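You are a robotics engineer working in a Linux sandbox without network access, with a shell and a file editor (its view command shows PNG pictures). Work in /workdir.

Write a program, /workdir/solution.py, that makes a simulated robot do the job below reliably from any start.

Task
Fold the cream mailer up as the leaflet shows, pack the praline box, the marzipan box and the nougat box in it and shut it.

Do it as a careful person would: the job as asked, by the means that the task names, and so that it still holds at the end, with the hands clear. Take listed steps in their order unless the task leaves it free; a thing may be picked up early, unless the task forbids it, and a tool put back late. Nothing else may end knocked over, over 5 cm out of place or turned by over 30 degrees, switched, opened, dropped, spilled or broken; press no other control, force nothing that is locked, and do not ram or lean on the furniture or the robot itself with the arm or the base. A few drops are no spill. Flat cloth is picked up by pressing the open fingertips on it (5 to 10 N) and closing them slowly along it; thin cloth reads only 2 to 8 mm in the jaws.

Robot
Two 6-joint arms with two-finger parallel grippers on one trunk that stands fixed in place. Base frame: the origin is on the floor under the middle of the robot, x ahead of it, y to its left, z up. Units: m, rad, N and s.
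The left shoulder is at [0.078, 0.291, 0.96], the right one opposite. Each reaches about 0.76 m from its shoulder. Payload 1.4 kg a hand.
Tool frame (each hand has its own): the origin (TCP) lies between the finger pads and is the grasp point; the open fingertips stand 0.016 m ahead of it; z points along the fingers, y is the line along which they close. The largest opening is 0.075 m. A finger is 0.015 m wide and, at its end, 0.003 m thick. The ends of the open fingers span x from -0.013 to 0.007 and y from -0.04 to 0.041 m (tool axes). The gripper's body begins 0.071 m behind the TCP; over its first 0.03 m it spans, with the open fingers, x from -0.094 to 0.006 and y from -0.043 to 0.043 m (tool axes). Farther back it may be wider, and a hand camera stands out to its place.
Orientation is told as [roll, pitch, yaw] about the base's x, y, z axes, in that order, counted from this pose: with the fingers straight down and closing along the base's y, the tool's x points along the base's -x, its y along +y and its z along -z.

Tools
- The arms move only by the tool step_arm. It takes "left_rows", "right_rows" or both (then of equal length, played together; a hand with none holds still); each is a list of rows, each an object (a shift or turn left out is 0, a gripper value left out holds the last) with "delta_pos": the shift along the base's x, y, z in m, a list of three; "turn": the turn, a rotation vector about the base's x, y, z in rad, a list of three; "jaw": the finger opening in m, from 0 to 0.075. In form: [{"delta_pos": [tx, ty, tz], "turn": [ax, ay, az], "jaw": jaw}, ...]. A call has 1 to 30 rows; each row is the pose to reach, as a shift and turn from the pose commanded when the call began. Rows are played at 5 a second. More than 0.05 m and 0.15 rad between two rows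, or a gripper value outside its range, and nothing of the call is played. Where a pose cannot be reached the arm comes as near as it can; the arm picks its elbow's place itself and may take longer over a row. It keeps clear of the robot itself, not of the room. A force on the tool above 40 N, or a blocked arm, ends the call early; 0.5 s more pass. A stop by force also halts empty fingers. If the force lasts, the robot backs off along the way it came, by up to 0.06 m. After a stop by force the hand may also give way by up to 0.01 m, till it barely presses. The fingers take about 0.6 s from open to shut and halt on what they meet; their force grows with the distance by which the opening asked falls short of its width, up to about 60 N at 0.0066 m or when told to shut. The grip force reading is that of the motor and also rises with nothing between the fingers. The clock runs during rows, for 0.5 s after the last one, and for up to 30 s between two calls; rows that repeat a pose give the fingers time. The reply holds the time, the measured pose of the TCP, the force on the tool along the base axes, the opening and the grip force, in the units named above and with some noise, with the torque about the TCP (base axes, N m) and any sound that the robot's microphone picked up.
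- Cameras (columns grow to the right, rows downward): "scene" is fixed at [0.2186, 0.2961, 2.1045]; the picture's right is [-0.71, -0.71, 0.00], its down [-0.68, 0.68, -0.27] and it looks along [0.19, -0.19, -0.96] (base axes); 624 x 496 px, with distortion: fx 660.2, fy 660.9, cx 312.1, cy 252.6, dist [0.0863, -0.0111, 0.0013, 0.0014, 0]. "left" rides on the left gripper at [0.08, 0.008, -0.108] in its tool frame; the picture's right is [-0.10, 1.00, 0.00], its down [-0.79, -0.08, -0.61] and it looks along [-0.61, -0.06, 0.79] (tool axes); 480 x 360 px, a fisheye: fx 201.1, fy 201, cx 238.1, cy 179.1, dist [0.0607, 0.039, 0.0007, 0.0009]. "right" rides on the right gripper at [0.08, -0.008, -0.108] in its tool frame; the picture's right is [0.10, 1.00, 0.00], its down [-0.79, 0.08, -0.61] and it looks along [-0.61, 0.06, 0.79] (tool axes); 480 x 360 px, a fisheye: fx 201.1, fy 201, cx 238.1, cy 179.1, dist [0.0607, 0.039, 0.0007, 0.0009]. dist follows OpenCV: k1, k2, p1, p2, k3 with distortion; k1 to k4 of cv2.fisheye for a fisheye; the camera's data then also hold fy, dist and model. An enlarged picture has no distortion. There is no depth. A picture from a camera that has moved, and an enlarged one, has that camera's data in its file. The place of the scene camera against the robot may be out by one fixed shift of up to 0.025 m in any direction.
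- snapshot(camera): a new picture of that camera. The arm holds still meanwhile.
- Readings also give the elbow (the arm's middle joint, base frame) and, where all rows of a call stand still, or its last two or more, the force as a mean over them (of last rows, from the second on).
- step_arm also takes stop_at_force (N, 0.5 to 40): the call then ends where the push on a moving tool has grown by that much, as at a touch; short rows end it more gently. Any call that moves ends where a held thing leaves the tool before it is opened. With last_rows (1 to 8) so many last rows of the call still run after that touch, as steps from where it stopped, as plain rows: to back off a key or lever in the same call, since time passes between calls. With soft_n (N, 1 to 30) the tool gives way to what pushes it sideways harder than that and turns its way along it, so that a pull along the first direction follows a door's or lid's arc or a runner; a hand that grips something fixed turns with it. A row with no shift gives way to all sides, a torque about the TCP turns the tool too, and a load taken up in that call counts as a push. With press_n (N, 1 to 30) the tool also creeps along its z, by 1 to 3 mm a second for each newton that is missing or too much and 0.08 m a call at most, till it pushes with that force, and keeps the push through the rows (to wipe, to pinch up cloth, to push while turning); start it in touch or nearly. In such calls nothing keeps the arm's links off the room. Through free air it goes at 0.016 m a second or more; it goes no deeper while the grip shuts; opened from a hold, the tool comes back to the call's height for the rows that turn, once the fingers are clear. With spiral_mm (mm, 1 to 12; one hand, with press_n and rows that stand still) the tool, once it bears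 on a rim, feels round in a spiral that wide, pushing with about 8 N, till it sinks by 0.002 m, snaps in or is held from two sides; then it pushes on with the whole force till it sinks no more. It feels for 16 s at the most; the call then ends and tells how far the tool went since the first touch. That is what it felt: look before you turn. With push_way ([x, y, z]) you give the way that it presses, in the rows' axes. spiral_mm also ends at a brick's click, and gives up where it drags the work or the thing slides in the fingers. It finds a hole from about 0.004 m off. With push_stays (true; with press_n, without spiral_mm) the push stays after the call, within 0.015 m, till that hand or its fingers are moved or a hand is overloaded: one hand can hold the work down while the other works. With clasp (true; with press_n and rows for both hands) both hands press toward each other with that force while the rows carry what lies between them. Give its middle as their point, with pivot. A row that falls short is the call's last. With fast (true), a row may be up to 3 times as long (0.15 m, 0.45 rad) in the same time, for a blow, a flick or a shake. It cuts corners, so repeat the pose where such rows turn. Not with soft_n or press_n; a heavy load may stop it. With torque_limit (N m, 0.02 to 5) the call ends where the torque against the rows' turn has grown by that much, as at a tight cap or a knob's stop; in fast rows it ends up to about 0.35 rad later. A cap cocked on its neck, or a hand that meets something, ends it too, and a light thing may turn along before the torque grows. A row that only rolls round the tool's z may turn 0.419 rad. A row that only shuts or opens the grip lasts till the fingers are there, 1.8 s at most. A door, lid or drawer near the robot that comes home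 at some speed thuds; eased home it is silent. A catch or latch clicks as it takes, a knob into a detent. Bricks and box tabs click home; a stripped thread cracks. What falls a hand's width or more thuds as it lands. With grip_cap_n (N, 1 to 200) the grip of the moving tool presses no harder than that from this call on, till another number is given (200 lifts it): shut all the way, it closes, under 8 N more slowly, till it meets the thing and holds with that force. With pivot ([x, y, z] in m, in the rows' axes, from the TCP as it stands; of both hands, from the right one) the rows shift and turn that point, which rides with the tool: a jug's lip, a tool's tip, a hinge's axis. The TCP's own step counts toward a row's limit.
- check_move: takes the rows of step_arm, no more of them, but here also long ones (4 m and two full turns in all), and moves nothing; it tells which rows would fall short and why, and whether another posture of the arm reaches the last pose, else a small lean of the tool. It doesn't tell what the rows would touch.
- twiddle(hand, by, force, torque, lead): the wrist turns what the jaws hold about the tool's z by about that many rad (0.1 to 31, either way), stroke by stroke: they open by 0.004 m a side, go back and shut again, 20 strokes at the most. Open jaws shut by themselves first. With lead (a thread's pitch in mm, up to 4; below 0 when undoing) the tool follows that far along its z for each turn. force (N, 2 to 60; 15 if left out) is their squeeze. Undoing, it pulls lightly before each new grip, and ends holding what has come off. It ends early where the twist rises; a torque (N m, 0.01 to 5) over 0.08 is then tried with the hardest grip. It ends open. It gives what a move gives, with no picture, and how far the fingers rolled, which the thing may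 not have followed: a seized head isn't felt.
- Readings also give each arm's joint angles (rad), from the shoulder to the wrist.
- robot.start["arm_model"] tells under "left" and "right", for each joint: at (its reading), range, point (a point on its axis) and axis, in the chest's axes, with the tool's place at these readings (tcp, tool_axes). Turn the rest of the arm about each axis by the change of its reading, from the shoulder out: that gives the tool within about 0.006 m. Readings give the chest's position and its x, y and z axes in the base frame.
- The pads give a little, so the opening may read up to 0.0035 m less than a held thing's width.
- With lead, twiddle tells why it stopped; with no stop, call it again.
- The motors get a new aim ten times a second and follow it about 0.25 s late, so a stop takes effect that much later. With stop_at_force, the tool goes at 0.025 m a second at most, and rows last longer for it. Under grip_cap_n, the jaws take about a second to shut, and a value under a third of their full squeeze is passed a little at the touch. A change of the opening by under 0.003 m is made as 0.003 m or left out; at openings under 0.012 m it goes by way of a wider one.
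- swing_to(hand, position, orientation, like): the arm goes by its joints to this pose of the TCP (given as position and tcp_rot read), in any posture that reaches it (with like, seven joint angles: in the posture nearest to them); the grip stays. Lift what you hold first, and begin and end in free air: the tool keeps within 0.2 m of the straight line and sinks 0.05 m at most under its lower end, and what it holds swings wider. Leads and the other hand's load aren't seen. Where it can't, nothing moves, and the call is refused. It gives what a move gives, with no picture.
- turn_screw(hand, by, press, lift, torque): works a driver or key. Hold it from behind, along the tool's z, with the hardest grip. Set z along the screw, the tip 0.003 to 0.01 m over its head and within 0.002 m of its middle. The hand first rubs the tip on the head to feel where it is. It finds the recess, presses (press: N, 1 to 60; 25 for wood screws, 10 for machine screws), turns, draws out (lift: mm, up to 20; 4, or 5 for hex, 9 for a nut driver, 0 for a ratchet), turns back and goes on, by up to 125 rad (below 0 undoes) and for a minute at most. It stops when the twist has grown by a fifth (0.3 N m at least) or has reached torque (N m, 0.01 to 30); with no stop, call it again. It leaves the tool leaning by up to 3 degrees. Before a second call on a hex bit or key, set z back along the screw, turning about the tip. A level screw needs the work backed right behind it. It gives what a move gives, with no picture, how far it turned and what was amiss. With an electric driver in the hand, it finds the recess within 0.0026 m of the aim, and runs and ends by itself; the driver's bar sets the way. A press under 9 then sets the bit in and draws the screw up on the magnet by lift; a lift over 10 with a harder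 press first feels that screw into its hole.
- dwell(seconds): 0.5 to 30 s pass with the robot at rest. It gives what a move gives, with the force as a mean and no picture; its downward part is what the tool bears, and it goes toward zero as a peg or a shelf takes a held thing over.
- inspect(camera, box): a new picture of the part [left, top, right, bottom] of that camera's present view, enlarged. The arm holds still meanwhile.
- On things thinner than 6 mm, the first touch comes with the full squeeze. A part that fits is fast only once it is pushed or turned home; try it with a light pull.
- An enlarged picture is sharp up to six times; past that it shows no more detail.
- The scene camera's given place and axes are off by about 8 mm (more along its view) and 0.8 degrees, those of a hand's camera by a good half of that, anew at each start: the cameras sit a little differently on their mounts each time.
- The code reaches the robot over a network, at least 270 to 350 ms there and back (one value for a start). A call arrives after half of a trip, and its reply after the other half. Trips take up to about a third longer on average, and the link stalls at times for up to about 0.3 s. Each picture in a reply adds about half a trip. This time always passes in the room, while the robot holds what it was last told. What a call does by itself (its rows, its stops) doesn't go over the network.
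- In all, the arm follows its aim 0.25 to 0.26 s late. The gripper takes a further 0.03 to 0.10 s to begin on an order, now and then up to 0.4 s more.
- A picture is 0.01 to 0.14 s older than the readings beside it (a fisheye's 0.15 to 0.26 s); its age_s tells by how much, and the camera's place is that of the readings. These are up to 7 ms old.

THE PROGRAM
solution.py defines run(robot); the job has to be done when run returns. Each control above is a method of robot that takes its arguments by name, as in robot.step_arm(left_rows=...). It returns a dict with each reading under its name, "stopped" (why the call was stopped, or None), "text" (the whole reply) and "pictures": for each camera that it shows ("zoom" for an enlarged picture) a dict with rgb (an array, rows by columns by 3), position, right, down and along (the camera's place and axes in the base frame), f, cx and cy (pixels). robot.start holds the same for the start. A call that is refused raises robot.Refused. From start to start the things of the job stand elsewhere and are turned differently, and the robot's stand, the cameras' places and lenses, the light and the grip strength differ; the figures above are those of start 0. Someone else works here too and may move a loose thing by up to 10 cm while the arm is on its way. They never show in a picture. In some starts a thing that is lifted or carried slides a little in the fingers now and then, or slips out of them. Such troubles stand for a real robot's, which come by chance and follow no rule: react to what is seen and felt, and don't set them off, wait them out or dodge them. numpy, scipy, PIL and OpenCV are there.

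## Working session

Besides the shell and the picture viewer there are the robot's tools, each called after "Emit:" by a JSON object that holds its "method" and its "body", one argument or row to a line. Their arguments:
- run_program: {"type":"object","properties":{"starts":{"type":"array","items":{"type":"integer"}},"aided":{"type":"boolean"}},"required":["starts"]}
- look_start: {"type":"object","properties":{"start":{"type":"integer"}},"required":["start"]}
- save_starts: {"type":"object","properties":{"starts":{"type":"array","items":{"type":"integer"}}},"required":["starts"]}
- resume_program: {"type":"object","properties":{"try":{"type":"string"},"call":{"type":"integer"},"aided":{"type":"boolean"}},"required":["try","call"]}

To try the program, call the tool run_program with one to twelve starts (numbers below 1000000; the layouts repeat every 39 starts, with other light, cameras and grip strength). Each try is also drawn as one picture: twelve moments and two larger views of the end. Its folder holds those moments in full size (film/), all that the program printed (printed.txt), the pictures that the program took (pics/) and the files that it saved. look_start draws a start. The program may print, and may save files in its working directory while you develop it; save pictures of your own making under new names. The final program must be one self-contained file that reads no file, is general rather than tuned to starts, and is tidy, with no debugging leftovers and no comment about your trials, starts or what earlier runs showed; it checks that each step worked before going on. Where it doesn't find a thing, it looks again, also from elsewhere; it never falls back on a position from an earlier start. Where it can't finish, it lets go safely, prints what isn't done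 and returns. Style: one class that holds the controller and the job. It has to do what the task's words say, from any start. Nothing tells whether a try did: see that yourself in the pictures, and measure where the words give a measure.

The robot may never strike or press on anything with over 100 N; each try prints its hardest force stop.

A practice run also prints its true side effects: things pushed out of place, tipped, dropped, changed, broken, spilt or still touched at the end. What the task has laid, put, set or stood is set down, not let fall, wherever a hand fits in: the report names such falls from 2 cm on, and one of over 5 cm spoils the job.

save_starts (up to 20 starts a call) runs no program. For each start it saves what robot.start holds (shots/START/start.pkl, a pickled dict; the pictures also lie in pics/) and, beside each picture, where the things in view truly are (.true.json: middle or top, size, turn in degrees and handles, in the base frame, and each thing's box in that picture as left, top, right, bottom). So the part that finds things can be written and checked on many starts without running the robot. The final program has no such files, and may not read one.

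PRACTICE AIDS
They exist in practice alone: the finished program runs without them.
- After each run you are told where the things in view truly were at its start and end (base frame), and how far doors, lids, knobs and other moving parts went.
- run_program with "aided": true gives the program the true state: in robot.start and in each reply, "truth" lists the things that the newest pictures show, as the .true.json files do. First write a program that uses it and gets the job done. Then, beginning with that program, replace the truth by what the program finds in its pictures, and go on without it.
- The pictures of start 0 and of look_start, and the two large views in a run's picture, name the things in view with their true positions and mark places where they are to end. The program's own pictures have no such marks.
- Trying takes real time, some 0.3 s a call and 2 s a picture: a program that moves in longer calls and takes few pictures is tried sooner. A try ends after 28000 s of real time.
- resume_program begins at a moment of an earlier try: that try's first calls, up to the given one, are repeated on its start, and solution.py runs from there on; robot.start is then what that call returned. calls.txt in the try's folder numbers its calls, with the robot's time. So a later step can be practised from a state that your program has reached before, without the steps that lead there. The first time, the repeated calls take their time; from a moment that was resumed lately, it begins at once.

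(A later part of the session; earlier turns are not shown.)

```bash
cd /workdir; sed -n 1400,1760p dev/job.py
```

```text
        spots = np.stack(np.meshgrid(np.arange(-0.2, 0.21, 0.02), np.arange(-0.1, 0.27, 0.02)), -1).reshape(-1, 2)
        raised = CARRIES[np.abs(self.state[FOLD]) > 0.15].any(0)
        flat = BLANK * (GAPS[raised].min(0, initial=255) > 60)
        spots = spots[covered(flat, spots[:, None] + 0.016 * BALL[:, :2]).all(1)] @ [1, 1j]
        turns, middles = np.exp(1j * places[:, 2:]), places[:, :2] @ [[1], [1j]]
        tracks = spots * turns + middles
        tracks += SLIP * (tracks - tracks[0])
        under = (tracks - middles) / turns
        astray = ~covered(flat, np.stack([under.real, under.imag], -1)[:, :, None] + 0.01 * BALL[:, :2]).all(-1)
        strain = {}
        for hand in HANDS:
            far = np.abs(tracks - self.chain[hand]["points"][0][:2] @ [1, 1j])
            strain[hand] = np.max([(far - 0.44) / 0.16, (0.32 - far) / 0.08, astray * 2.0,
                                   (max(0.28, self.table_edge + 0.02) + 0.03 - tracks.real) / 0.03], 0)
        apart = tracks[:, :, None] - tracks[:, None]
        worst = np.maximum(np.maximum(strain["left"][:, :, None], strain["right"][:, None]),
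                           np.maximum((0.25 - np.abs(apart)) / 0.07, (0.2 - apart.imag) / 0.08))
        worst = np.maximum.accumulate(worst)
        count = np.sum(worst.min((1, 2)) < 1)
        if count < 2:
            raise Setback("the hands cannot both reach the blank")
        picks, ways = np.unravel_index(worst[count - 1].argmin(), worst.shape[1:]), {}
        for hand, pick in zip(HANDS, picks):
            track = np.c_[tracks[:count, pick].real, tracks[:count, pick].imag, np.full(count, TABLE + 0.004)]
            ways[hand] = [dict(point=point, axes=self.leant(hand, point), at=TIP, jaw=0.0,
                               load=np.r_[force * (0.4 * unit(step) - UP), 0, 0, 0])
                          for point, step in zip(track, np.gradient(track, axis=0) + 1e-9)]
        for hand in sorted(HANDS, key=lambda hand: -self.obstacle(OTHER[hand]).query(ways[hand][0]["point"] + 0.1 * UP)[0]):
            self.go_to(hand, dict(ways[hand][0], point=ways[hand][0]["point"] + 0.04 * UP, load=np.zeros(6)))
        self.move({hand: [dict(way[0], point=way[0]["point"] + 0.01 * UP, load=np.zeros(6), rows=3),
                          dict(way[0], load=np.r_[-force * UP, 0, 0, 0], rows=4)] for hand, way in ways.items()})
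        self.move({hand: way + [dict(way[-1], rows=2), dict(way[-1], load=np.r_[-force * UP, 0, 0, 0], rows=2)]
                   for hand, way in ways.items()})
        self.let_go(*HANDS)
        self.loosen(500 * self.apart(places[0], places[count - 1]) ** 0.5 / 12, 5)
        self.state[PLACE] = places[count - 1]

    def leant(self, hand, point):
        """Fingers down, with the wrist leant toward the shoulder by as much as the distance asks."""
        way = point - self.chain[hand]["points"][0]
        lean = np.interp(np.hypot(*way[:2]), (0.4, 0.48, 0.62), (0, 8, 36))
        return turn(UP * np.arctan2(way[1], way[0])) @ turn(np.radians([0, -lean, 0])) @ DOWNWARD

    # ---- the back and front walls ----

    def by_flap(self, name, axes, far, height, jaw=28, force=(0, 0), aside=0.0, **more):
        """An aim for the outer fingertip, so far out from a flat flap's crease and so high."""
        out, _, middle = outer_edge(name)
        return self.aim(middle + far * out + height * UP + aside * np.cross(UP, out), axes, jaw,
                        force[0] * out + force[1] * UP, at=(0, jaw / 2 * np.sign(axes[:, 1] @ out), 16),
                        scene=self.scene(more.get("folds", {})), touch={name: 70, "table": 12}, **more)

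    def lift_by_edge(self, hand, name, axes, push):
        """Press one fingertip against a flat flap's cut edge and raise the flap by friction."""
        reach = outer_edge(name)[1]
        self.move({hand: [self.by_flap(name, axes, reach + 7, 25), self.by_flap(name, axes, reach + 7, 0, force=(0, -3), pace=5),
                          self.by_flap(name, axes, reach + 7, 0, force=(0, -3), rows=2),
                          self.by_flap(name, axes, reach, 0, force=(-push, -4), rows=5)]})
        hinge, out, angle, extra = self.by_flap(name, axes, 0, 1.5), self.basis() @ outer_edge(name)[0], 0, 1.5
        for _ in range(9):
            goal, way = angle + 14, angle + 7
            aim = self.by_flap(name, axes, reach * cosd(goal), 1 + reach * sind(goal), rows=3, force=(
                -push * cosd(way) - extra * sind(way), -push * sind(way) + extra * cosd(way)))
            self.move({hand: [aim]})
            place, rot = self.pose(hand)
            offset = (place + rot @ aim["at"] - hinge["point"]) * 1000
            angle = np.degrees(np.arctan2(offset[2] - 2, offset @ out))
            extra = np.clip(extra + (goal - angle - 3) / 10, 0.5, 4.5)
            self.peak(hand, name, {name: angle})
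            if angle > 43 or np.hypot(offset[2], offset @ out) < reach - 9:
                break
        angle = np.clip(angle, 20, 55)
        self.set_folds(self.at_rest([{name: angle}]))
        self.move({hand: [self.by_flap(name, axes, (reach + 3) * cosd(angle), (reach + 3) * sind(angle), rows=3),
                          self.by_flap(name, axes, reach + 8, 35)]}, 10)

    def push_over(self, name, axes, first, last, aside=0.0):
        """Aims that hook one finger under a slightly raised flap and carry its edge round the crease."""
        out, reach, _ = outer_edge(name)
        lean = np.degrees(np.arctan2(-axes[:, 2] @ out, -axes[2, 2]))

        def at(angle, gap, pushing):
            turned = min(angle + lean, 90)
            far, beside = reach - 13 * sind(turned), 13 * cosd(turned) + 1.5 * sind(turned)
            force = pushing * SPRING[NAMES.index(name)] * np.radians(min(angle - first + 5, YIELD)) / far * 1000
            return self.by_flap(name, axes, far * cosd(angle) + beside * sind(angle) + gap, 1.5 + far * sind(angle) - beside * cosd(angle),
                                32, (-force * sind(angle), force * cosd(angle)), aside, pace=7, folds={name: angle})

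        rest = self.at_rest([{name: last}])[name]
        come = [self.by_flap(name, axes, reach * cosd(first) + 8, reach * sind(first) + 15, 32, aside=aside, folds={name: first}), at(first, 9, 0)]
        work = [at(angle, -2 * cosd(min(angle + lean, 90)), 1) for angle in np.linspace(first, last, 2 + int((last - first) / 8))]
        leave = [at(angle, 0, 0.5 * (angle > rest + 11)) for angle in np.linspace(last, rest, 2 + int((last - rest) / 12))[1:]]
        leave += [at(rest, 10, 0), self.by_flap(name, axes, reach * cosd(rest) + 12, reach + 20, 32, aside=aside, folds={name: rest})]
        return come, work, leave

    def bodies(self, hand, aims, other=None):
        """The least spare room along these aims and the arm's points, or None where one cannot be taken."""
        spares, bodies = self.rehearse(hand, aims, other)
        return (min(spares), bodies) if len(spares) == len(aims) else None

    def wing_axes(self, aims_for):
        """The right tool's axes, as upright as may be, with which one pad faces the flat wing's outer edge."""
        best = (-np.inf, None, None)
        for lean_u, lean_v, heading in product((10, 14, 18), (-14, -20, -26, -32, -38, -6), (0, 10, -10)):
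            cost = (lean_u - 10) / 1.5 + abs(lean_v + 14) / 6 + abs(heading) / 3
            if 12 - cost > best[0]:
                axes = self.attitude(heading, lean_u, lean_v)
                found = self.bodies("right", aims_for(axes))
                if found and found[0] - cost > best[0]:
                    best = (found[0] - cost, axes, found[1])
        if best[1] is None:
            raise Setback("the right hand cannot get at the wing")
        return best[1:]

    def plan_wing(self):
        name = "right wing"
        lift, first = self.wing_axes(lambda axes: [self.by_flap(name, axes, outer_edge(name)[1] + 9, 2), self.by_flap(name, axes, 36, 42)])
        push, second = self.wing_axes(lambda axes: sum(self.push_over(name, axes, 20, WING_UP), [])[::2])
        hold = self.find_hold("left", first + second, [self.scene({name: 0}), self.scene({name: WING_UP})], [(-50, 181), (-35, 181), (-65, 181)])
        self.set_folds({name: 50})
        self.plan_back()
        return lift, push, hold

    def raise_wing(self):
        """Lift the right wing by its edge and push it up, so that there is something to take the blank by."""
        name, (lift, push, hold) = "right wing", self.arrange(self.plan_wing, self.flat_places)
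        print('wing',-100*lift[:,2],-100*push[:,2],'hold',self.local(hold['point']),np.degrees(np.arccos(-hold['axes'][2,2])))
        self.press("left", hold, 18)
        for force in (8, 9, 7, 10, None):
            self.go_to("right", self.by_flap(name, lift, outer_edge(name)[1] + 7, 25))
            self.glance("right")
            if self.fold(name) > 13:
                break
            if force is None:
                raise Setback("the wing slips off the fingertip")
            self.lift_by_edge("right", name, lift, force)
        come, work, leave = self.push_over(name, push, self.fold(name), WING_UP)
        self.steer("right", come)
        self.move({"right": work + [dict(work[-1], rows=3)]}, trimmed=True)
        self.peak("right", name, {name: WING_UP})
        self.move({"right": leave})
        self.let_go("left")

    def plan_back(self):
        """The pinch on the right wing that leads the back wall farthest over, its course, and the left hand's hold."""
        name, ears = "right wing", [side + " back ear" for side in HANDS]
        stops = [{"back": back, "lid": lid, name: wing} | dict.fromkeys(ears, min(ear, self.fold(ears[0]), 0))
                 for back, lid, wing, ear in BACK_COURSE if back > self.fold("back") + 15]
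        path = self.course(*stops, step=7)
        scenes, found = [self.scene(folds) for folds in path], []
        for grasp in self.pinches(name):
            aims = [self.on_panel(name, grasp, scenes[0], OPEN, back) for back in (0, 0.022, 0.045)]
            spares, bodies = self.rehearse("right", aims + [self.on_panel(name, grasp, scene, 0.003) for scene in scenes])
            if len(spares) > 3 and path[len(spares) - 4]["back"] > 152:
                found.append((len(spares) - 3, min(spares[:-1]) + np.mean(spares), grasp, bodies))
        if not found:
            raise Setback("the right hand cannot lead the back wall over")
        count, _, grasp, bodies = max(found, key=lambda way: way[:2])
        return grasp, path[:count], self.find_hold("left", bodies, scenes[:count:3] + [scenes[count - 1]], FLOOR_SPOTS)

    def raise_back(self):
        """Lead the back wall far over by the wing, with the lid kept up, so that it springs back to upright."""
        grasp, path, hold = self.arrange(self.plan_back, self.flat_places)
        print('back', path[-1]['back'], grasp[0] * 1000, grasp[1][:, 2], self.local(hold['point']))
        self.press("left", hold, 12)
        self.pinch("right", "right wing", grasp)
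        self.lead("right", path, 5, 2)
        self.peak("right", "", path[-1])
        self.relax("right")
        self.set_folds({side + " back ear": self.rests[side + " back ear"] for side in HANDS})
        self.let_go("left")
        self.park("left")
        if self.fold("front") < 20:
            return self.crease_front()
        self.release("right")

    def plan_crease(self, grasp):
        """Aims that swing the floor up by the wing about the front wall's crease, and the left hand's hold on that wall."""
        angles = np.linspace(0, 75, 11)
        aims = [self.on_panel("right wing", grasp, self.scene({"front": a}, tip=("front", a)), 0.003) for a in angles]
        bodies = self.rehearse("right", aims)[1]
        if len(bodies) < 10:
            raise Setback("the floor cannot be swung up")
        aims = aims[:len(bodies)]
        spots = [(u, v) for u in (-40, -65, -15) for v in (-72, -82)]
        return aims, angles[len(aims) - 1], self.find_hold("left", bodies, [aim["scene"] for aim in aims[::3] + aims[-1:]], spots)

    def crease_front(self):
        """Hold the front wall down and swing the floor up by the wing, so that the wall stays a little raised."""
        def plan():
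            tipped = [self.scene({"front": a}, tip=("front", a)) for a in (0, 35, 68)]
            grasp = self.held["right"][1] if self.held else self.plan_grip("right", "right wing", start, tipped, [])
            self.last["right"] = dict(q=self.joints_at("right", self.on_panel("right wing", grasp, tipped[0])), jaw=0.003)
            self.plan_crease(grasp)
            self.set_folds({"front": 31})
            self.plan_push()
            return grasp

        start = self.scene({})
        place, grasp = self.suppose(self.places_near(0.42, 0.2, -92, 0.095), plan)
        if not self.held:
            self.pinch("right", "right wing", grasp)
        self.tow("right", place)
        self.look()
        aims, peak, hold = self.plan_crease(self.held["right"][1])
        print('crease', place * [1000, 1000, 57.3], peak, self.local(hold['point']),-100*hold['axes'][:,2]@self.basis())
        self.press("left", hold, 16)
        aims = [dict(aim, jaw=0.0, load=np.r_[aim["scene"][0][0][:, 2] * 3 * i / 10, 0, 0, 0]) for i, aim in enumerate(aims)]
        self.move({"right": aims + [dict(aims[-1], rows=10)]}, 12)
        self.peak("right", "front", {"front": peak})
        self.set_folds(self.at_rest([{"front": peak}]))
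        self.move({"right": [dict(aim, load=np.zeros(6)) for aim in aims[:3:-1]]}, 15)
        self.move({"right": [dict(aims[0], load=np.zeros(6))],
                   "left": [dict(point=hold["point"] + step) for step in ((0, 0, 0.005), (-0.02, 0, 0.07))]}, 15)
        self.release("right")

    def plan_push(self):
        """The left hand's pinch on the front wall, its aims for pushing the wall up to that, and the right hand's hold."""
        found = []
        for slant, angle in product((0, 8, 16, 24), (62, 69, 76)):
            grasp = self.grasp((-0.03, -0.098, 0), (sind(slant), cosd(slant), 0), 1)
            aims = sum(self.push_aims(grasp, angle), [])[::2]
            clear = self.bodies("left", aims)
            if clear and self.farthest("left", "front", grasp, angle) > 112:
                found.append((clear[0] - angle / 4 + slant / 4, grasp, angle, aims, clear[1]))
        for _, grasp, angle, aims, bodies in sorted(found, key=lambda way: -way[0])[:3]:
            try:
                spots = [(u, v) for u in (40, 52, 64) for v in (4, 16, -8)]
                return grasp, angle, self.find_hold("right", bodies, [aims[0]["scene"], aims[-1]["scene"]], spots)
            except Setback:
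                continue
        raise Setback("the hands find no way to push the front wall over")

    def push_aims(self, grasp, angle):
        axes = self.basis().T @ self.on_panel("front", grasp, self.scene({"front": angle}))["axes"]
        return self.push_over("front", axes, self.fold("front"), angle, 1000 * grasp[0][0])[:2]

    def farthest(self, hand, name, grasp, first):
        """The angle up to which the hand can lead a panel by this pinch."""
        return first + 6 * len(self.rehearse(hand, (self.on_panel(name, grasp, self.scene({name: angle}), 0.003) for angle in range(first + 6, 150, 6)))[0])

    def push_front(self):
        """Push the front wall up between the fingers, pinch it and lead it over, so that it stays up."""
        grasp, angle, hold = self.arrange(self.plan_push, lambda: self.places_near(0.42, 0.2, -92))
        print('front',grasp[1][:,2],angle,self.farthest("left", "front", grasp, angle),'hold',self.local(hold['point']),-100*hold['axes'][:,2]@self.basis())
        self.press("right", hold, 20)
        self.go_to("left", self.push_aims(grasp, angle)[0][0])
        self.glance("left")
        come, work = self.push_aims(grasp, angle)
        self.steer("left", come)
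        self.move({"left": work, "right": [dict(hold, load=np.r_[-20 * UP - aim["load"][:3], 0, 0, 0]) for aim in work]}, trimmed=True)
        self.peak("left", "front", work[-1]["folds"])
        self.held["left"], scene = ("front", grasp), self.scene({})
        self.rests.update(self.at_rest([work[-1]["folds"]]))
        self.move({"left": [self.on_panel("front", grasp, scene, jaw, load=work[-1]["load"], rows=5, ease=jaw > 0) for jaw in (0.008, 0.0)]}, trimmed=True)
        self.check_pinch("left")
        self.lead("left", self.course({"front": angle}), 5)
        self.let_go("right")
        self.park("right")
        self.lead("left", self.course({"front": self.farthest("left", "front", grasp, angle)}), 5, 2)
        self.peak("left", "front", {})
        self.relax("left")
        self.release("left")

    # ---- the ears and the sides ----

    def thread(self, hand, stations, ways):
        """For each station (a function from the tool's axes to an aim), axes that keep clear and change little."""
        costs, axes = np.array([way[0] for way in ways]), np.array([way[1] for way in ways])
        apart = np.arccos(np.clip((np.einsum("aij,bij->ab", axes, axes) - 1) / 2, -1, 1))
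        apart = np.where(apart < 0.62, 5 * apart + 8 * apart ** 2, np.inf)
        total, links, other = np.zeros(len(ways)), [], self.obstacle(OTHER[hand])
        for station in stations:
            links.append((total[:, None] + apart).argmin(0))
            total = (total[:, None] + apart).min(0) + costs
            for k in np.flatnonzero(total < np.inf):
                aims = station(axes[k])
                spares = self.rehearse(hand, aims, other)[0]
                total[k] += (12 - min(spares)) ** 2 / 12 + aims[0]["cost"] if len(spares) == len(aims) else np.inf
            if total.min() == np.inf:
                raise Setback(f"the {hand} hand finds no way through {len(links)}")
        picks = [total.argmin()]
        for link in links[:0:-1]:
            picks.insert(0, link[picks[0]])
        return axes[picks]

    def touching(self, name, spot, axes, scene, gap=0.0, force=0.0, back=0.0, **more):
        """An aim that sets the shut fingertips against this spot of a panel's outer face; it costs if their flanks touch first."""
        rot, shift, axes = scene[0][NAMES.index(name)], scene[1][NAMES.index(name)], self.basis() @ axes
        depth = (HAND - TIP) @ axes.T @ rot[:, 2]
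        tip, flank = depth[HAND[:, 2] > 0.015].max(), depth[HAND[:, 2] > 0.004].max()
        return dict(point=rot @ np.r_[np.array(spot) / 1000, -HALF_CARD - gap / 1000 - tip] + shift - back * axes[:, 2], axes=axes, at=TIP,
                    jaw=0.0, load=np.r_[force * rot[:, 2], 0, 0, 0], scene=scene, touch={name: 24}, cost=2000 * (flank - tip), **more)

    def plan_swing(self, hand, name, last):
        """The tool's axes, by the flap's angle, for pushing it round its crease with the shut fingertips."""
        first, spot = self.fold(name), self.push_spot(hand, name)
        keys = np.linspace(first, last, 2 + int((last - first) / 24))
        ways = [(np.hypot(lean_u, lean_v) / 30, self.attitude(heading, SIGN[hand] * lean_u, lean_v))
                for heading in range(-120, 121, 30) for lean_u in (0, 15, 28, 40, 52, 66) for lean_v in (-54, -38, -24, -12, 0, 12)]
        stations = [lambda axes, scene=self.scene({name: angle}): [self.touching(name, spot, axes, scene)] for angle in keys]
        stations[0] = lambda axes, scene=self.scene({}): [dict(self.touching(name, spot, axes, scene, 19, back=back), touch={})
                                                          for back in (0, 0.02, 0.045)]
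        return Slerp(keys, Rotation.from_matrix(self.thread(hand, stations, ways)))

    @staticmethod
    def push_spot(hand, name):
        u, v = {"front ear": (126, -87), "back ear": (126, 87), "wing": (123, 170), "tuck": (-25, 265)}[name.removeprefix(hand + " ")]
        return np.array([SIGN[hand] * u, v])

    def swing_aims(self, hand, name, turning, last):
        first, spot, rest = self.fold(name), self.push_spot(hand, name), self.at_rest([{name: last}])[name]
        push = SPRING[NAMES.index(name)] * np.radians(YIELD) / ((spot - PANELS[name][1]) @ outer_edge(name)[0][:2] / 1000)
        hold = self.holding(OTHER[hand], self.scene({}), 6)

        def at(angle, gap=0.0, share=0.0, back=0.0):
            axes = turning(np.clip(angle, *turning.times[[0, -1]])).as_matrix()
            aim = self.touching(name, spot, axes, self.scene({name: angle}), gap, share * push, back, folds={name: angle}, pace=9)
            force, outward = aim["load"][:3], aim["scene"][0][NAMES.index(name)] @ outer_edge(name)[0]
            return dict(aim, firm=outward if share else None, partner=dict(hold, load=hold["load"] - np.r_[force, np.cross(aim["point"] - hold["point"], force)]))

        work = [at(angle, 0, min(1, (angle - first) / YIELD)) for angle in np.linspace(first, last, 2 + int((last - first) / 11))]
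        leave = [at(last + (rest - last) * part, 0, 1 - part) for part in np.linspace(0.2, 1, 5)] + [at(rest, 8), at(rest, 8, back=0.05)]
        return [at(first, 19, back=0.045), at(first, 19)], work, leave

    def swing_flap(self, hand, name, turning, last):
        self.go_to(hand, self.swing_aims(hand, name, turning, last)[0][0])
        self.glance(hand)
        come, work, leave = self.swing_aims(hand, name, turning, last)
        self.steer(hand, come)
        self.steer(hand, work, chunk=4, trimmed=True)
        self.peak(hand, name, work[-1]['folds'])
        self.move({hand: leave, OTHER[hand]: [aim["partner"] for aim in leave]})
        self.check_pinch(OTHER[hand])

    def roll_aims(self, side, along, lean_v, roll=10.0):
        """Aims that get under a flat side's end, roll it up over the ears with one finger and clamp it with both."""
        s, names = SIGN[side], [side + part for part in SIDE]
        ears = {side + " front ear": 90, side + " back ear": 90}
        touch = dict.fromkeys(names + list(ears), 70) | {"floor": 9, "table": 9}

        def axes(lean):
            return turn(np.radians([0, s * lean, 0])) @ self.attitude(0, 0, lean_v)

        tipped, end = self.scene(ears, tip=(OTHER[side] + " outer", roll)), 310 * np.array([cosd(roll), sind(roll)]) - (88, 0)
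        come = [self.aim((s * (end[0] + out), along, end[1] + up), axes(55), 0, scene=tipped, touch=touch, pace=10)
                for out, up in ((30, 10), (10, -14), (-17, -17))]
        work, stations, first = [], np.array(SIDE_ROLL), np.array([self.fold(name) for name in names])
        for part in np.linspace(0, 8, 33):
            angles = np.maximum([np.interp(part, range(9), column) for column in stations.T[:3]], np.minimum(first, stations[-1, :3]))
            far, lean = (np.interp(angles.sum(), stations[:, :3].sum(1), column) for column in stations.T[3:])
            folds = dict(zip(names, angles))
            scene, k = self.scene(folds | ears), NAMES.index(names[2])
            tip = self.local(scene[0][k] @ (s * (0.1581 + far / 1000), along / 1000, -0.003) + scene[1][k])
            jaw = (98 - s * tip[0]) / cosd(lean) if part >= 4 else np.interp(part, (1, 4), (0, 60))
            push = np.interp(part, (2, 3), (0.8, 1.8)) * scene[0][k][:, 2] @ self.basis()
            work.append(self.aim(tip, axes(lean), jaw, push, at=(0, -s * np.sign(axes(0)[0, 1]) * jaw / 2, 16), scene=scene,
                                 touch=touch, folds=folds, pace=7))
        if first.sum() > 45:
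            away = -unit(work[0]["load"][:3])
            come = [dict(work[0], point=work[0]["point"] + gap * away - back * work[0]["axes"][:, 2], load=np.zeros(6))
```

```bash
cd /workdir; sed -n 1760,2113p dev/job.py
```

```text
            come = [dict(work[0], point=work[0]["point"] + gap * away - back * work[0]["axes"][:, 2], load=np.zeros(6))
                    for gap, back in ((0.018, 0.04), (0.018, 0), (0.004, 0))]
        shut = dict(zip(names, (90, 71, 109)))
        more = dict(scene=self.scene(shut | ears), touch=touch, folds=shut)
        clamp = [self.aim((s * 85, along, 13), axes(0), 0, rows=6, ease=True, **more),
                 self.aim((s * 85, along, 11), axes(0), 0, (0, 0, -6), rows=8, **more),
                 self.aim((s * 85, along, 12), axes(0), 0, rows=2, **more),
                 self.aim((s * 82, along, 12), axes(0), 28, rows=7, ease=True, **more),
                 self.aim((s * 82, along - 25, 85), axes(0), 28, pace=14, **more)]
        return come, work, clamp

    def plan_roll(self, hand):
        best = (-np.inf, None, None)
        for along, lean_v in product((-15, -5, 5), (-15, -8, -22, -29)):
            come, work, clamp = self.roll_aims(hand, along, lean_v)
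            found = self.bodies(hand, come + work[::4] + clamp[-2:])
            if found and found[0] - abs(lean_v + 15) / 7 - abs(along + 10) / 8 > best[0]:
                best = (found[0] - abs(lean_v + 15) / 7 - abs(along + 10) / 8, (along, lean_v), found[1])
        if best[1] is None:
            raise Setback(f"the {hand} hand cannot roll its side up")
        return best[1:]

    def roll_side(self, hand, way):
        other = OTHER[hand]
        come, work, clamp = self.roll_aims(hand, *way)
        self.move({other: [self.holding(other, come[0]["scene"], 3, rows=5)]})
        self.go_to(hand, come[0])
        self.steer(hand, come[:2])
        self.move({hand: come[2:]}, trimmed=True)
        self.move({other: [self.holding(other, self.scene({}), 8, rows=5)], hand: [dict(work[0], rows=5)]})
        self.check_pinch(other)
        self.move({hand: work[1:]})
        self.peak(hand, "", work[-1]["folds"])
        self.move({hand: clamp})

    def find_top(self, hand, u, v, scenes, bodies):
        """The aim for both fingertips on the top of this hand's side wall, clear of the other arm's way."""
        s, other, best = SIGN[hand], cKDTree(np.concatenate(bodies + [self.obstacle(OTHER[hand]).data])), (-np.inf, None)
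        for heading, lean_u, lean_v in product((90, -90, 60, -60, 0), (0, 10, 20, 30), (0, -10, -20)):
            aim = self.aim((s * u, v, 67), self.attitude(heading, s * lean_u, lean_v), 24 * (abs(heading) == 90 and lean_v == 0),
                           scene=scenes[0], touch={hand + part: 16 for part in SIDE + EARS + (" wing",)} | {"lid": 8})
            found = self.bodies(hand, [dict(aim, scene=scene) for scene in scenes] + [dict(aim, point=aim["point"] + 0.04 * UP)], other)
            if found and found[0] + 4 * abs(sind(heading)) - np.hypot(lean_u, lean_v) / 4 > best[0]:
                best = (found[0] + 4 * abs(sind(heading)) - np.hypot(lean_u, lean_v) / 4, aim)
        if best[1] is None:
            raise Setback(f"the {hand} hand cannot press on its side wall")
        return best[1]

    def press_top(self, hand, aim, force):
        self.go_to(hand, dict(aim, point=aim["point"] + 0.04 * UP))
        self.steer(hand, [dict(aim, point=aim["point"] + 0.009 * UP)])
        aim = dict(aim, load=np.r_[-force * UP, 0, 0, 0])
        self.move({hand: [dict(aim, rows=10), dict(aim, rows=3)]}, trimmed=True)
        self.peak(hand, "", {})

    def plan_side(self, hand):
        """Where the other hand holds the front wall, and how this one swings the ears in and rolls the side up."""
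        other, start, turnings = OTHER[hand], self.scene({}), {}
        self.set_folds({"front": 88})
        way, bodies = self.plan_roll(hand)
        scenes = [self.scene({}), self.scene({}, tip=(other + " outer", 10))]
        grasp = self.plan_grip(other, "front", start, scenes, bodies)
        self.last[other] = dict(q=self.joints_at(other, self.on_panel("front", grasp, scenes[0])), jaw=0.003)
        for ear in self.loose_ears(hand):
            turnings[ear] = self.plan_swing(hand, ear, EAR_PEAK)
            self.set_folds({ear: 88})
        return grasp, turnings, way

    def loose_ears(self, side):
        return [side + ear for ear in EARS if self.fold(side + ear) < 66 and self.fold(side + " outer") < 25]

    def joints_at(self, hand, aim):
        return self.reach(hand, aim["point"] - aim["axes"] @ aim["at"], aim["axes"], self.chain[hand]["rest"])

    def fold_side(self, hand):
        """With the front wall held upright, turn one side's ears in, roll its wall over them and press the tabs home."""
        other, names = OTHER[hand], [hand + part for part in SIDE]
        grasp, turnings, way = self.arrange(lambda: self.plan_side(hand), lambda: self.places_near(0.395, 0.1, -90))
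        print('side', self.state[PLACE] * [1000, 1000, 57.3], way, grasp[0] * 1000, grasp[1][:, 2])
        self.pinch(other, "front", grasp)
        self.lead(other, self.course({"front": 88}), 8)
        self.look()
        for ear, turning in turnings.items():
            self.swing_flap(hand, ear, turning, EAR_PEAK)
        self.look()
        if self.loose_ears(hand):
            raise Setback(f"the {self.loose_ears(hand)[0]} does not stay in")
        self.clicks = 0
        self.roll_side(hand, way)
        for along in (-8, 18, -24):
            self.press_top(hand, self.find_top(hand, 81, along, [self.scene({})], []), 19)
            self.let_go(hand)
            self.set_folds(dict.fromkeys(names, 90))
            self.look()
            shut = self.fold(names[0]) > 78 and sum(map(self.fold, names)) > 250
            if self.clicks > 1 or not shut:
                break
        if shut:
            home = dict.fromkeys(names + [hand + ear for ear in EARS], 90) | {"front": 89, "back": 89}
            self.latch(home if other + " outer" in self.latched else {name: home[name] for name in home if hand in name})
        self.release(other)

    def latch(self, folds):
        """Note creases that cannot move any more."""
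        self.set_folds(folds)
        self.rests.update(folds)
        self.latched.update(folds)
        for k in FOLD.start + np.array([NAMES.index(name) for name in folds]):
            self.cov[k] = self.cov[:, k] = 0
            self.cov[k, k] = 1e-5

    # ---- the lid ----

    def loose_flaps(self, hand):
        """Those of the lid's flaps that are this hand's to fold and that would not yet go into the box."""
        return [name for name in ["tuck"] * (hand == "left") + [hand + " wing"] if self.fold(name) < FLAPS[name][0]]

    def plan_flaps(self, hand):
        """The panel by which the other hand keeps the lid, its pinch and the lid's angle, and how this hand swings its flaps."""
        other, start, flaps = OTHER[hand], self.scene({}), self.loose_flaps(hand)
        panels = ["lid"] * (self.fold(other + " wing") < 25) + [name for name in ("tuck", other + " wing") if self.fold(name) > 55 and name not in flaps]

        def plan(held, lid):
            self.set_folds({"lid": lid})
            scenes = [(name, self.scene({name: angle})) for name in flaps for angle in (0, 90, FLAPS[name][1])]
            away = [self.touching(name, self.push_spot(hand, name), self.attitude(0, SIGN[hand] * 50, -20), scene) for name, scene in scenes]
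            grasp = self.plan_grip(other, held, start, [scene for _, scene in scenes], [aim["point"] + (HAND - TIP) @ aim["axes"].T for aim in away])
            self.last[other] = dict(q=self.joints_at(other, self.on_panel(held, grasp, self.scene({}))), jaw=0.003)
            turnings = {}
            for name in flaps:
                turnings[name] = self.plan_swing(hand, name, FLAPS[name][1])
                self.set_folds({name: 88})
            return held, grasp, lid, turnings

        for held, lid in product(panels, (-18, -8, 4) if "tuck" in flaps else (min(self.fold("lid"), 0), -20)):
            try:
                return self.suppose([self.state[PLACE].copy()], lambda: plan(held, lid))[1]
            except Setback:
                continue
        raise Setback(f"the {hand} hand cannot fold the lid's flaps")

    def fold_flaps(self, hand):
        other, (held, grasp, lid, turnings) = OTHER[hand], self.arrange(lambda: self.plan_flaps(hand), self.box_places)
        print('flaps', held, lid, grasp[0] * 1000, grasp[1][:, 2])
        self.pinch(other, held, grasp)
        self.lead(other, self.course({"lid": lid}), 4)
        for name, turning in turnings.items():
            self.swing_flap(hand, name, turning, FLAPS[name][1])
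        self.park(hand)
        self.relax(other)
        self.release(other)

    def box_places(self):
        return self.places_near(0.38, 0.09, -90)

    def shut_aims(self, u, heading, lean_u):
        """Aims that straddle the lid's corner, draw it forward, squeeze the tuck in, lower it behind the front wall and press."""
        first, rest, k = self.fold("lid"), self.fold("tuck"), NAMES.index("lid")

        def at(lid, tuck, lean, jaw=None, push=2.0, gap=0.0, up=0.0, **more):
            folds = {"lid": lid, "tuck": tuck}
            scene, axes = self.scene(folds), self.attitude(heading, lean_u, -lean)
            jaw = jaw or 2 * HOOK * cosd(tuck / 2) + 3 * sind(tuck / 2)
            tip = self.local(scene[0][k] @ (u / 1000, 0.2212 - HOOK / 1000, -HALF_CARD) + scene[1][k]) + (0, gap, up)
            return self.aim(tip, axes, jaw, push * scene[0][k][:, 2] @ self.basis(), at=(0, np.sign(axes[1, 1]) * jaw / 2, 16),
                            scene=scene, touch={"lid": 60, "tuck": 60}, folds=folds, pace=7, **more)

        gap = 7 + HOOK * sind(max(0, -first))
        come = [at(first, rest, 0, 75, 0, gap, up) for up in (70, 0)]
        draw = [at(lid, rest, 0, 75, 2 * min(1, (lid - first) / YIELD)) for lid in np.linspace(max(first, 0), 46, 7)]
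        squeeze = [at(46, tuck, tuck / 2 - 44, rows=2) for tuck in np.linspace(rest, 122, 6)]
        lower = [at(lid, 122, lid - 29, push=3) for lid in (51, 56, 61, 66)]
        press = [at(lid, tuck, lean, jaw, 3, rows=3) for lid, tuck, lean, jaw in (
            (67, 106, 26, 42), (69, 102, 12, 62), (75, 97, 0, 72), (82, 93, 0, 72), (90, 90, 0, 72))]
        return come, draw, squeeze, lower, press

    def plan_shut(self):
        found = []
        for hand, u, heading, lean_u in product(HANDS, (10, 30, 45), (90, -90), (0, 8, 16)):
            way = (SIGN[hand] * u, heading, SIGN[hand] * lean_u)
            aims = sum(self.shut_aims(*way), [])[::2]
            clear = self.bodies(hand, aims)
            if clear:
                found.append((clear[0] - u / 15 - lean_u / 3, hand, way, clear[1], [aim["scene"] for aim in aims[::2]]))
        for _, hand, way, bodies, scenes in sorted(found, key=lambda way: -way[0]):
            try:
                return hand, way, self.find_top(OTHER[hand], 88, 0, scenes, bodies)
            except Setback:
                continue
        raise Setback("the hands find no way to shut the lid")

    def shut(self):
        """Draw the lid forward, squeeze its tuck in behind the front wall and press it down."""
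        hand, way, hold = self.arrange(self.plan_shut, self.box_places)
        print('shut', hand, way)
        tuck = self.fold("tuck")
        self.press_top(OTHER[hand], hold, 9)
        self.go_to(hand, self.shut_aims(*way)[0][0])
        self.glance(hand)
        come, draw, squeeze, lower, press = self.shut_aims(*way)
        self.steer(hand, come)
        self.steer(hand, draw, trimmed=True, within=3)
        self.peak(hand, "", draw[-1]["folds"])
        self.move({hand: squeeze + [dict(squeeze[-1], rows=4)]}, trimmed=True, cap=12)
        self.peak(hand, "", squeeze[-1]["folds"])
        self.let_go(OTHER[hand])
        self.steer(hand, lower, 4, trimmed=True, tries=1, within=4, cap=12)
        self.peak(hand, "", lower[-1]["folds"])
        self.move({hand: press + [dict(press[-1], load=np.r_[-12 * UP, 0, 0, 0], rows=8)]}, trimmed=True)
        self.peak(hand, "", {})
        self.let_go(hand)
        self.set_folds({"tuck": tuck})

    # ---- packing ----

    def pick_aims(self, name, way):
        """Aims that bring the open fingers down on both long sides of a treat box."""
        (centre, yaw, half), (twist, pitch, roll, shift) = self.blocks[name], way
        frame = turn(UP * (yaw + np.radians(twist)))
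        axes = frame @ self.attitude(0, roll, -pitch)
        point = centre + frame @ (0, shift / 1000, 0.009 - half[2])
        jaw, scene = 2 * half[0] * abs(cosd(twist)) + 0.03 * abs(sind(twist)) + 0.019, self.scene({})
        return [dict(point=point + 0.7 * back * (UP - 0.5 * axes[:, 2]), axes=axes, at=TIP, jaw=min(jaw, 0.075), scene=scene,
                     touch={name: 50, "board": 14}) for back in (0.085, 0.03, 0)]

    def place_aims(self, name, way, lean):
        """Aims that set a carried treat box down on the mailer's floor, and that take the fingers out again."""
        width, axes, scene = 2000 * TREATS[name][0], self.attitude(0, lean, -way[1]), self.scene({})
        spot, touch = np.array([SLOT[name], 4.0 + way[3], 11.5 + width / 2 * abs(sind(lean))]), {"floor": 14}
        way_in = [self.aim(spot + (height * sind(lean) / 2, -0.08 * height, height), axes, width, scene=scene, touch=touch) for height in (95, 55, 20, 0)]
        return way_in, [dict(aim, jaw=width / 1000 + 0.005) for aim in way_in[::-1]]

    def plan_pick(self, name):
        """The right hand's grip for a treat box, as square to it as the arm's reach allows."""
        ways = sorted(product((0, 180), (0, 12, -12, 24, -24, 36, -36), (27, 20, 34, 41), (0, 8, -8, 16, -16, 24, -24), (0, 12)),
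                      key=lambda way: abs(way[1]) / 8 + abs(way[2] - 27) / 7 + abs(way[3]) / 5 + way[4] / 6)
        for flip, twist, pitch, roll, shift in ways:
            way = (flip + twist, pitch, roll, shift)
            if (pitch < 40 or shift) and self.bodies("right", self.pick_aims(name, way)[::-1]):
                return way
        raise Setback(f"the hand cannot take the {name}")

    def plan_place(self, name, way):
        leans = {lean: self.bodies("right", self.place_aims(name, way, lean)[1]) for lean in range(-18, 19, 3)}
        leans = {lean: min(found[0], 5) - abs(lean) / 4 for lean, found in leans.items() if found}
        if not leans:
            raise Setback(f"the hand cannot set the {name} down in the mailer")
        return max(leans, key=leans.get)

    def pack(self, name):
        """Take a treat box by its long sides, set it down in the mailer and see that it lies there."""
        self.arrange(lambda: self.plan_place(name, self.plan_pick(name)), self.box_places)
        self.park("left")
        self.find_treat(name)
        if not self.inside(name):
            way, before = self.plan_pick(name), self.blocks[name]
            lean = self.plan_place(name, way)
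            print(name, way, lean)
            self.go_to("right", self.pick_aims(name, way)[0])
            if not self.spot_treat(self.snap("right"), name) or self.apart(*(np.r_[box[0][:2], 2 * box[1]] for box in (before, self.blocks[name]))) > 0.04:
                raise Setback(f"the {name} is not where it was")
            self.carry(name, way, lean)
            self.find_treat(name)
        if self.inside(name):
            self.packed.add(name)
            del self.blocks[name]

    def inside(self, name):
        return (np.abs(self.local(self.blocks[name][0])[:2]) < (70, 35)).all()

    def carry(self, name, way, lean):
        over, near, on = self.pick_aims(name, way)
        self.steer("right", [near, on], 1, within=1.5)
        self.carried, (centre, yaw, half) = name, self.blocks[name]
        self.move({"right": [dict(on, jaw=0.0, rows=9)]}, trimmed=True)
        self.peak("right", "", {})
        try:
            del self.blocks[name]
            self.move({"right": [dict(near, jaw=0.0), dict(over, jaw=0.0)]}, 12)
            self.check_grip(name)
            self.go_to("right", dict(self.place_aims(name, way, lean)[0][0], jaw=0.0))
            self.check_grip(name)
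            self.glance("right")
            way_in, way_out = self.place_aims(name, way, lean)
            self.steer("right", [dict(aim, jaw=0.0) for aim in way_in[:3]], 1, within=1.5)
            self.move({"right": [dict(way_in[3], jaw=0.0)]}, 8, True)
            self.peak("right", "", {})
            self.check_grip(name)
            self.carried, centre, yaw = None, np.r_[way_in[3]["point"][:2], TABLE + 2 * HALF_CARD + half[2]], self.state[PLACE][2]
            self.move({"right": [dict(way_out[0], rows=4)] + way_out[1:]}, 10, True)
        finally:
            if self.carried and self.gripping("right"):
                self.go_to("right", dict(over, jaw=0.0))
                self.steer("right", [dict(near, jaw=0.0), dict(on, jaw=0.0)], 1, tries=0)
                self.move({"right": [dict(on, rows=5), near, over]}, 10, True)
            elif self.carried:
                centre = np.r_[centre[:2], TABLE + half[2]]
            self.carried, self.blocks[name] = None, (centre, yaw, half)

    def check_grip(self, name):
        if abs(self.reading["right_width"] - 2 * TREATS[name][0]) > 0.012:
            raise Setback(f"the {name} is not in the hand")

    # ---- the job ----

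    def next_step(self):
        """What is to be done next, by how the mailer was seen to be: its name, its method and what that is given."""
        sides = [side for side in HANDS[::-1] if side + " outer" not in self.latched]
        if len(sides) == 2 and self.fold("back") < 75:
            if self.fold("back") < 20 and self.fold("right wing") < 36:
                return "raising the wing", self.raise_wing
            return "raising the back wall", self.raise_back
        if len(sides) == 2 and self.fold("front") < 54:
            return ("creasing the front wall", self.crease_front) if self.fold("front") < 18 else ("raising the front wall", self.push_front)
        for side in sides:
            return f"folding the {side} side", self.fold_side, side
        for name in TREATS:
            if name not in self.packed:
                return f"packing the {name}", self.pack, name
        if self.fold("lid") > 83:
            return None
        for hand in HANDS:
            if self.loose_flaps(hand):
                return f"folding the {self.loose_flaps(hand)[0]}", self.fold_flaps, hand
        return "shutting the lid", self.shut

    def let_go_of_all(self):
        """Draw both hands back along their fingers and up; one that pinches the card opens first."""
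        for hand in sorted(HANDS, key=lambda hand: hand in self.held):
            place, axes = self.true_pose(hand, self.last[hand]["q"])
            tip, jaw = place + axes @ TIP, OPEN if hand in self.held else max(self.last[hand]["jaw"], self.reading[hand + "_width"] + 0.01 * self.gripping(hand))
            self.held.pop(hand, None)
            for step in [np.zeros(3), -0.045 * axes[:, 2], 0.06 * UP - 0.045 * axes[:, 2]] * bool(tip[2] < TABLE + 0.17):
                try:
                    self.move({hand: [dict(point=tip + step, axes=axes, jaw=min(jaw, 0.075), rows=4)]}, 12)
                except Setback:
                    continue

    def work(self):
        """Take step after step, each checked by a look at what has come of it. Gives what is left undone, if anything."""
        tries = Counter()
        while step := self.next_step():
            doing, method, *given = step
            tries[doing] += 1
            if tries[doing] > MOST_TRIES:
                return doing
            self.note(doing)
            try:
                method(*given)
            except Setback as setback:
                print(f"Setback in {doing}: {setback}.")
                self.let_go_of_all()
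            self.look()
        return None
```

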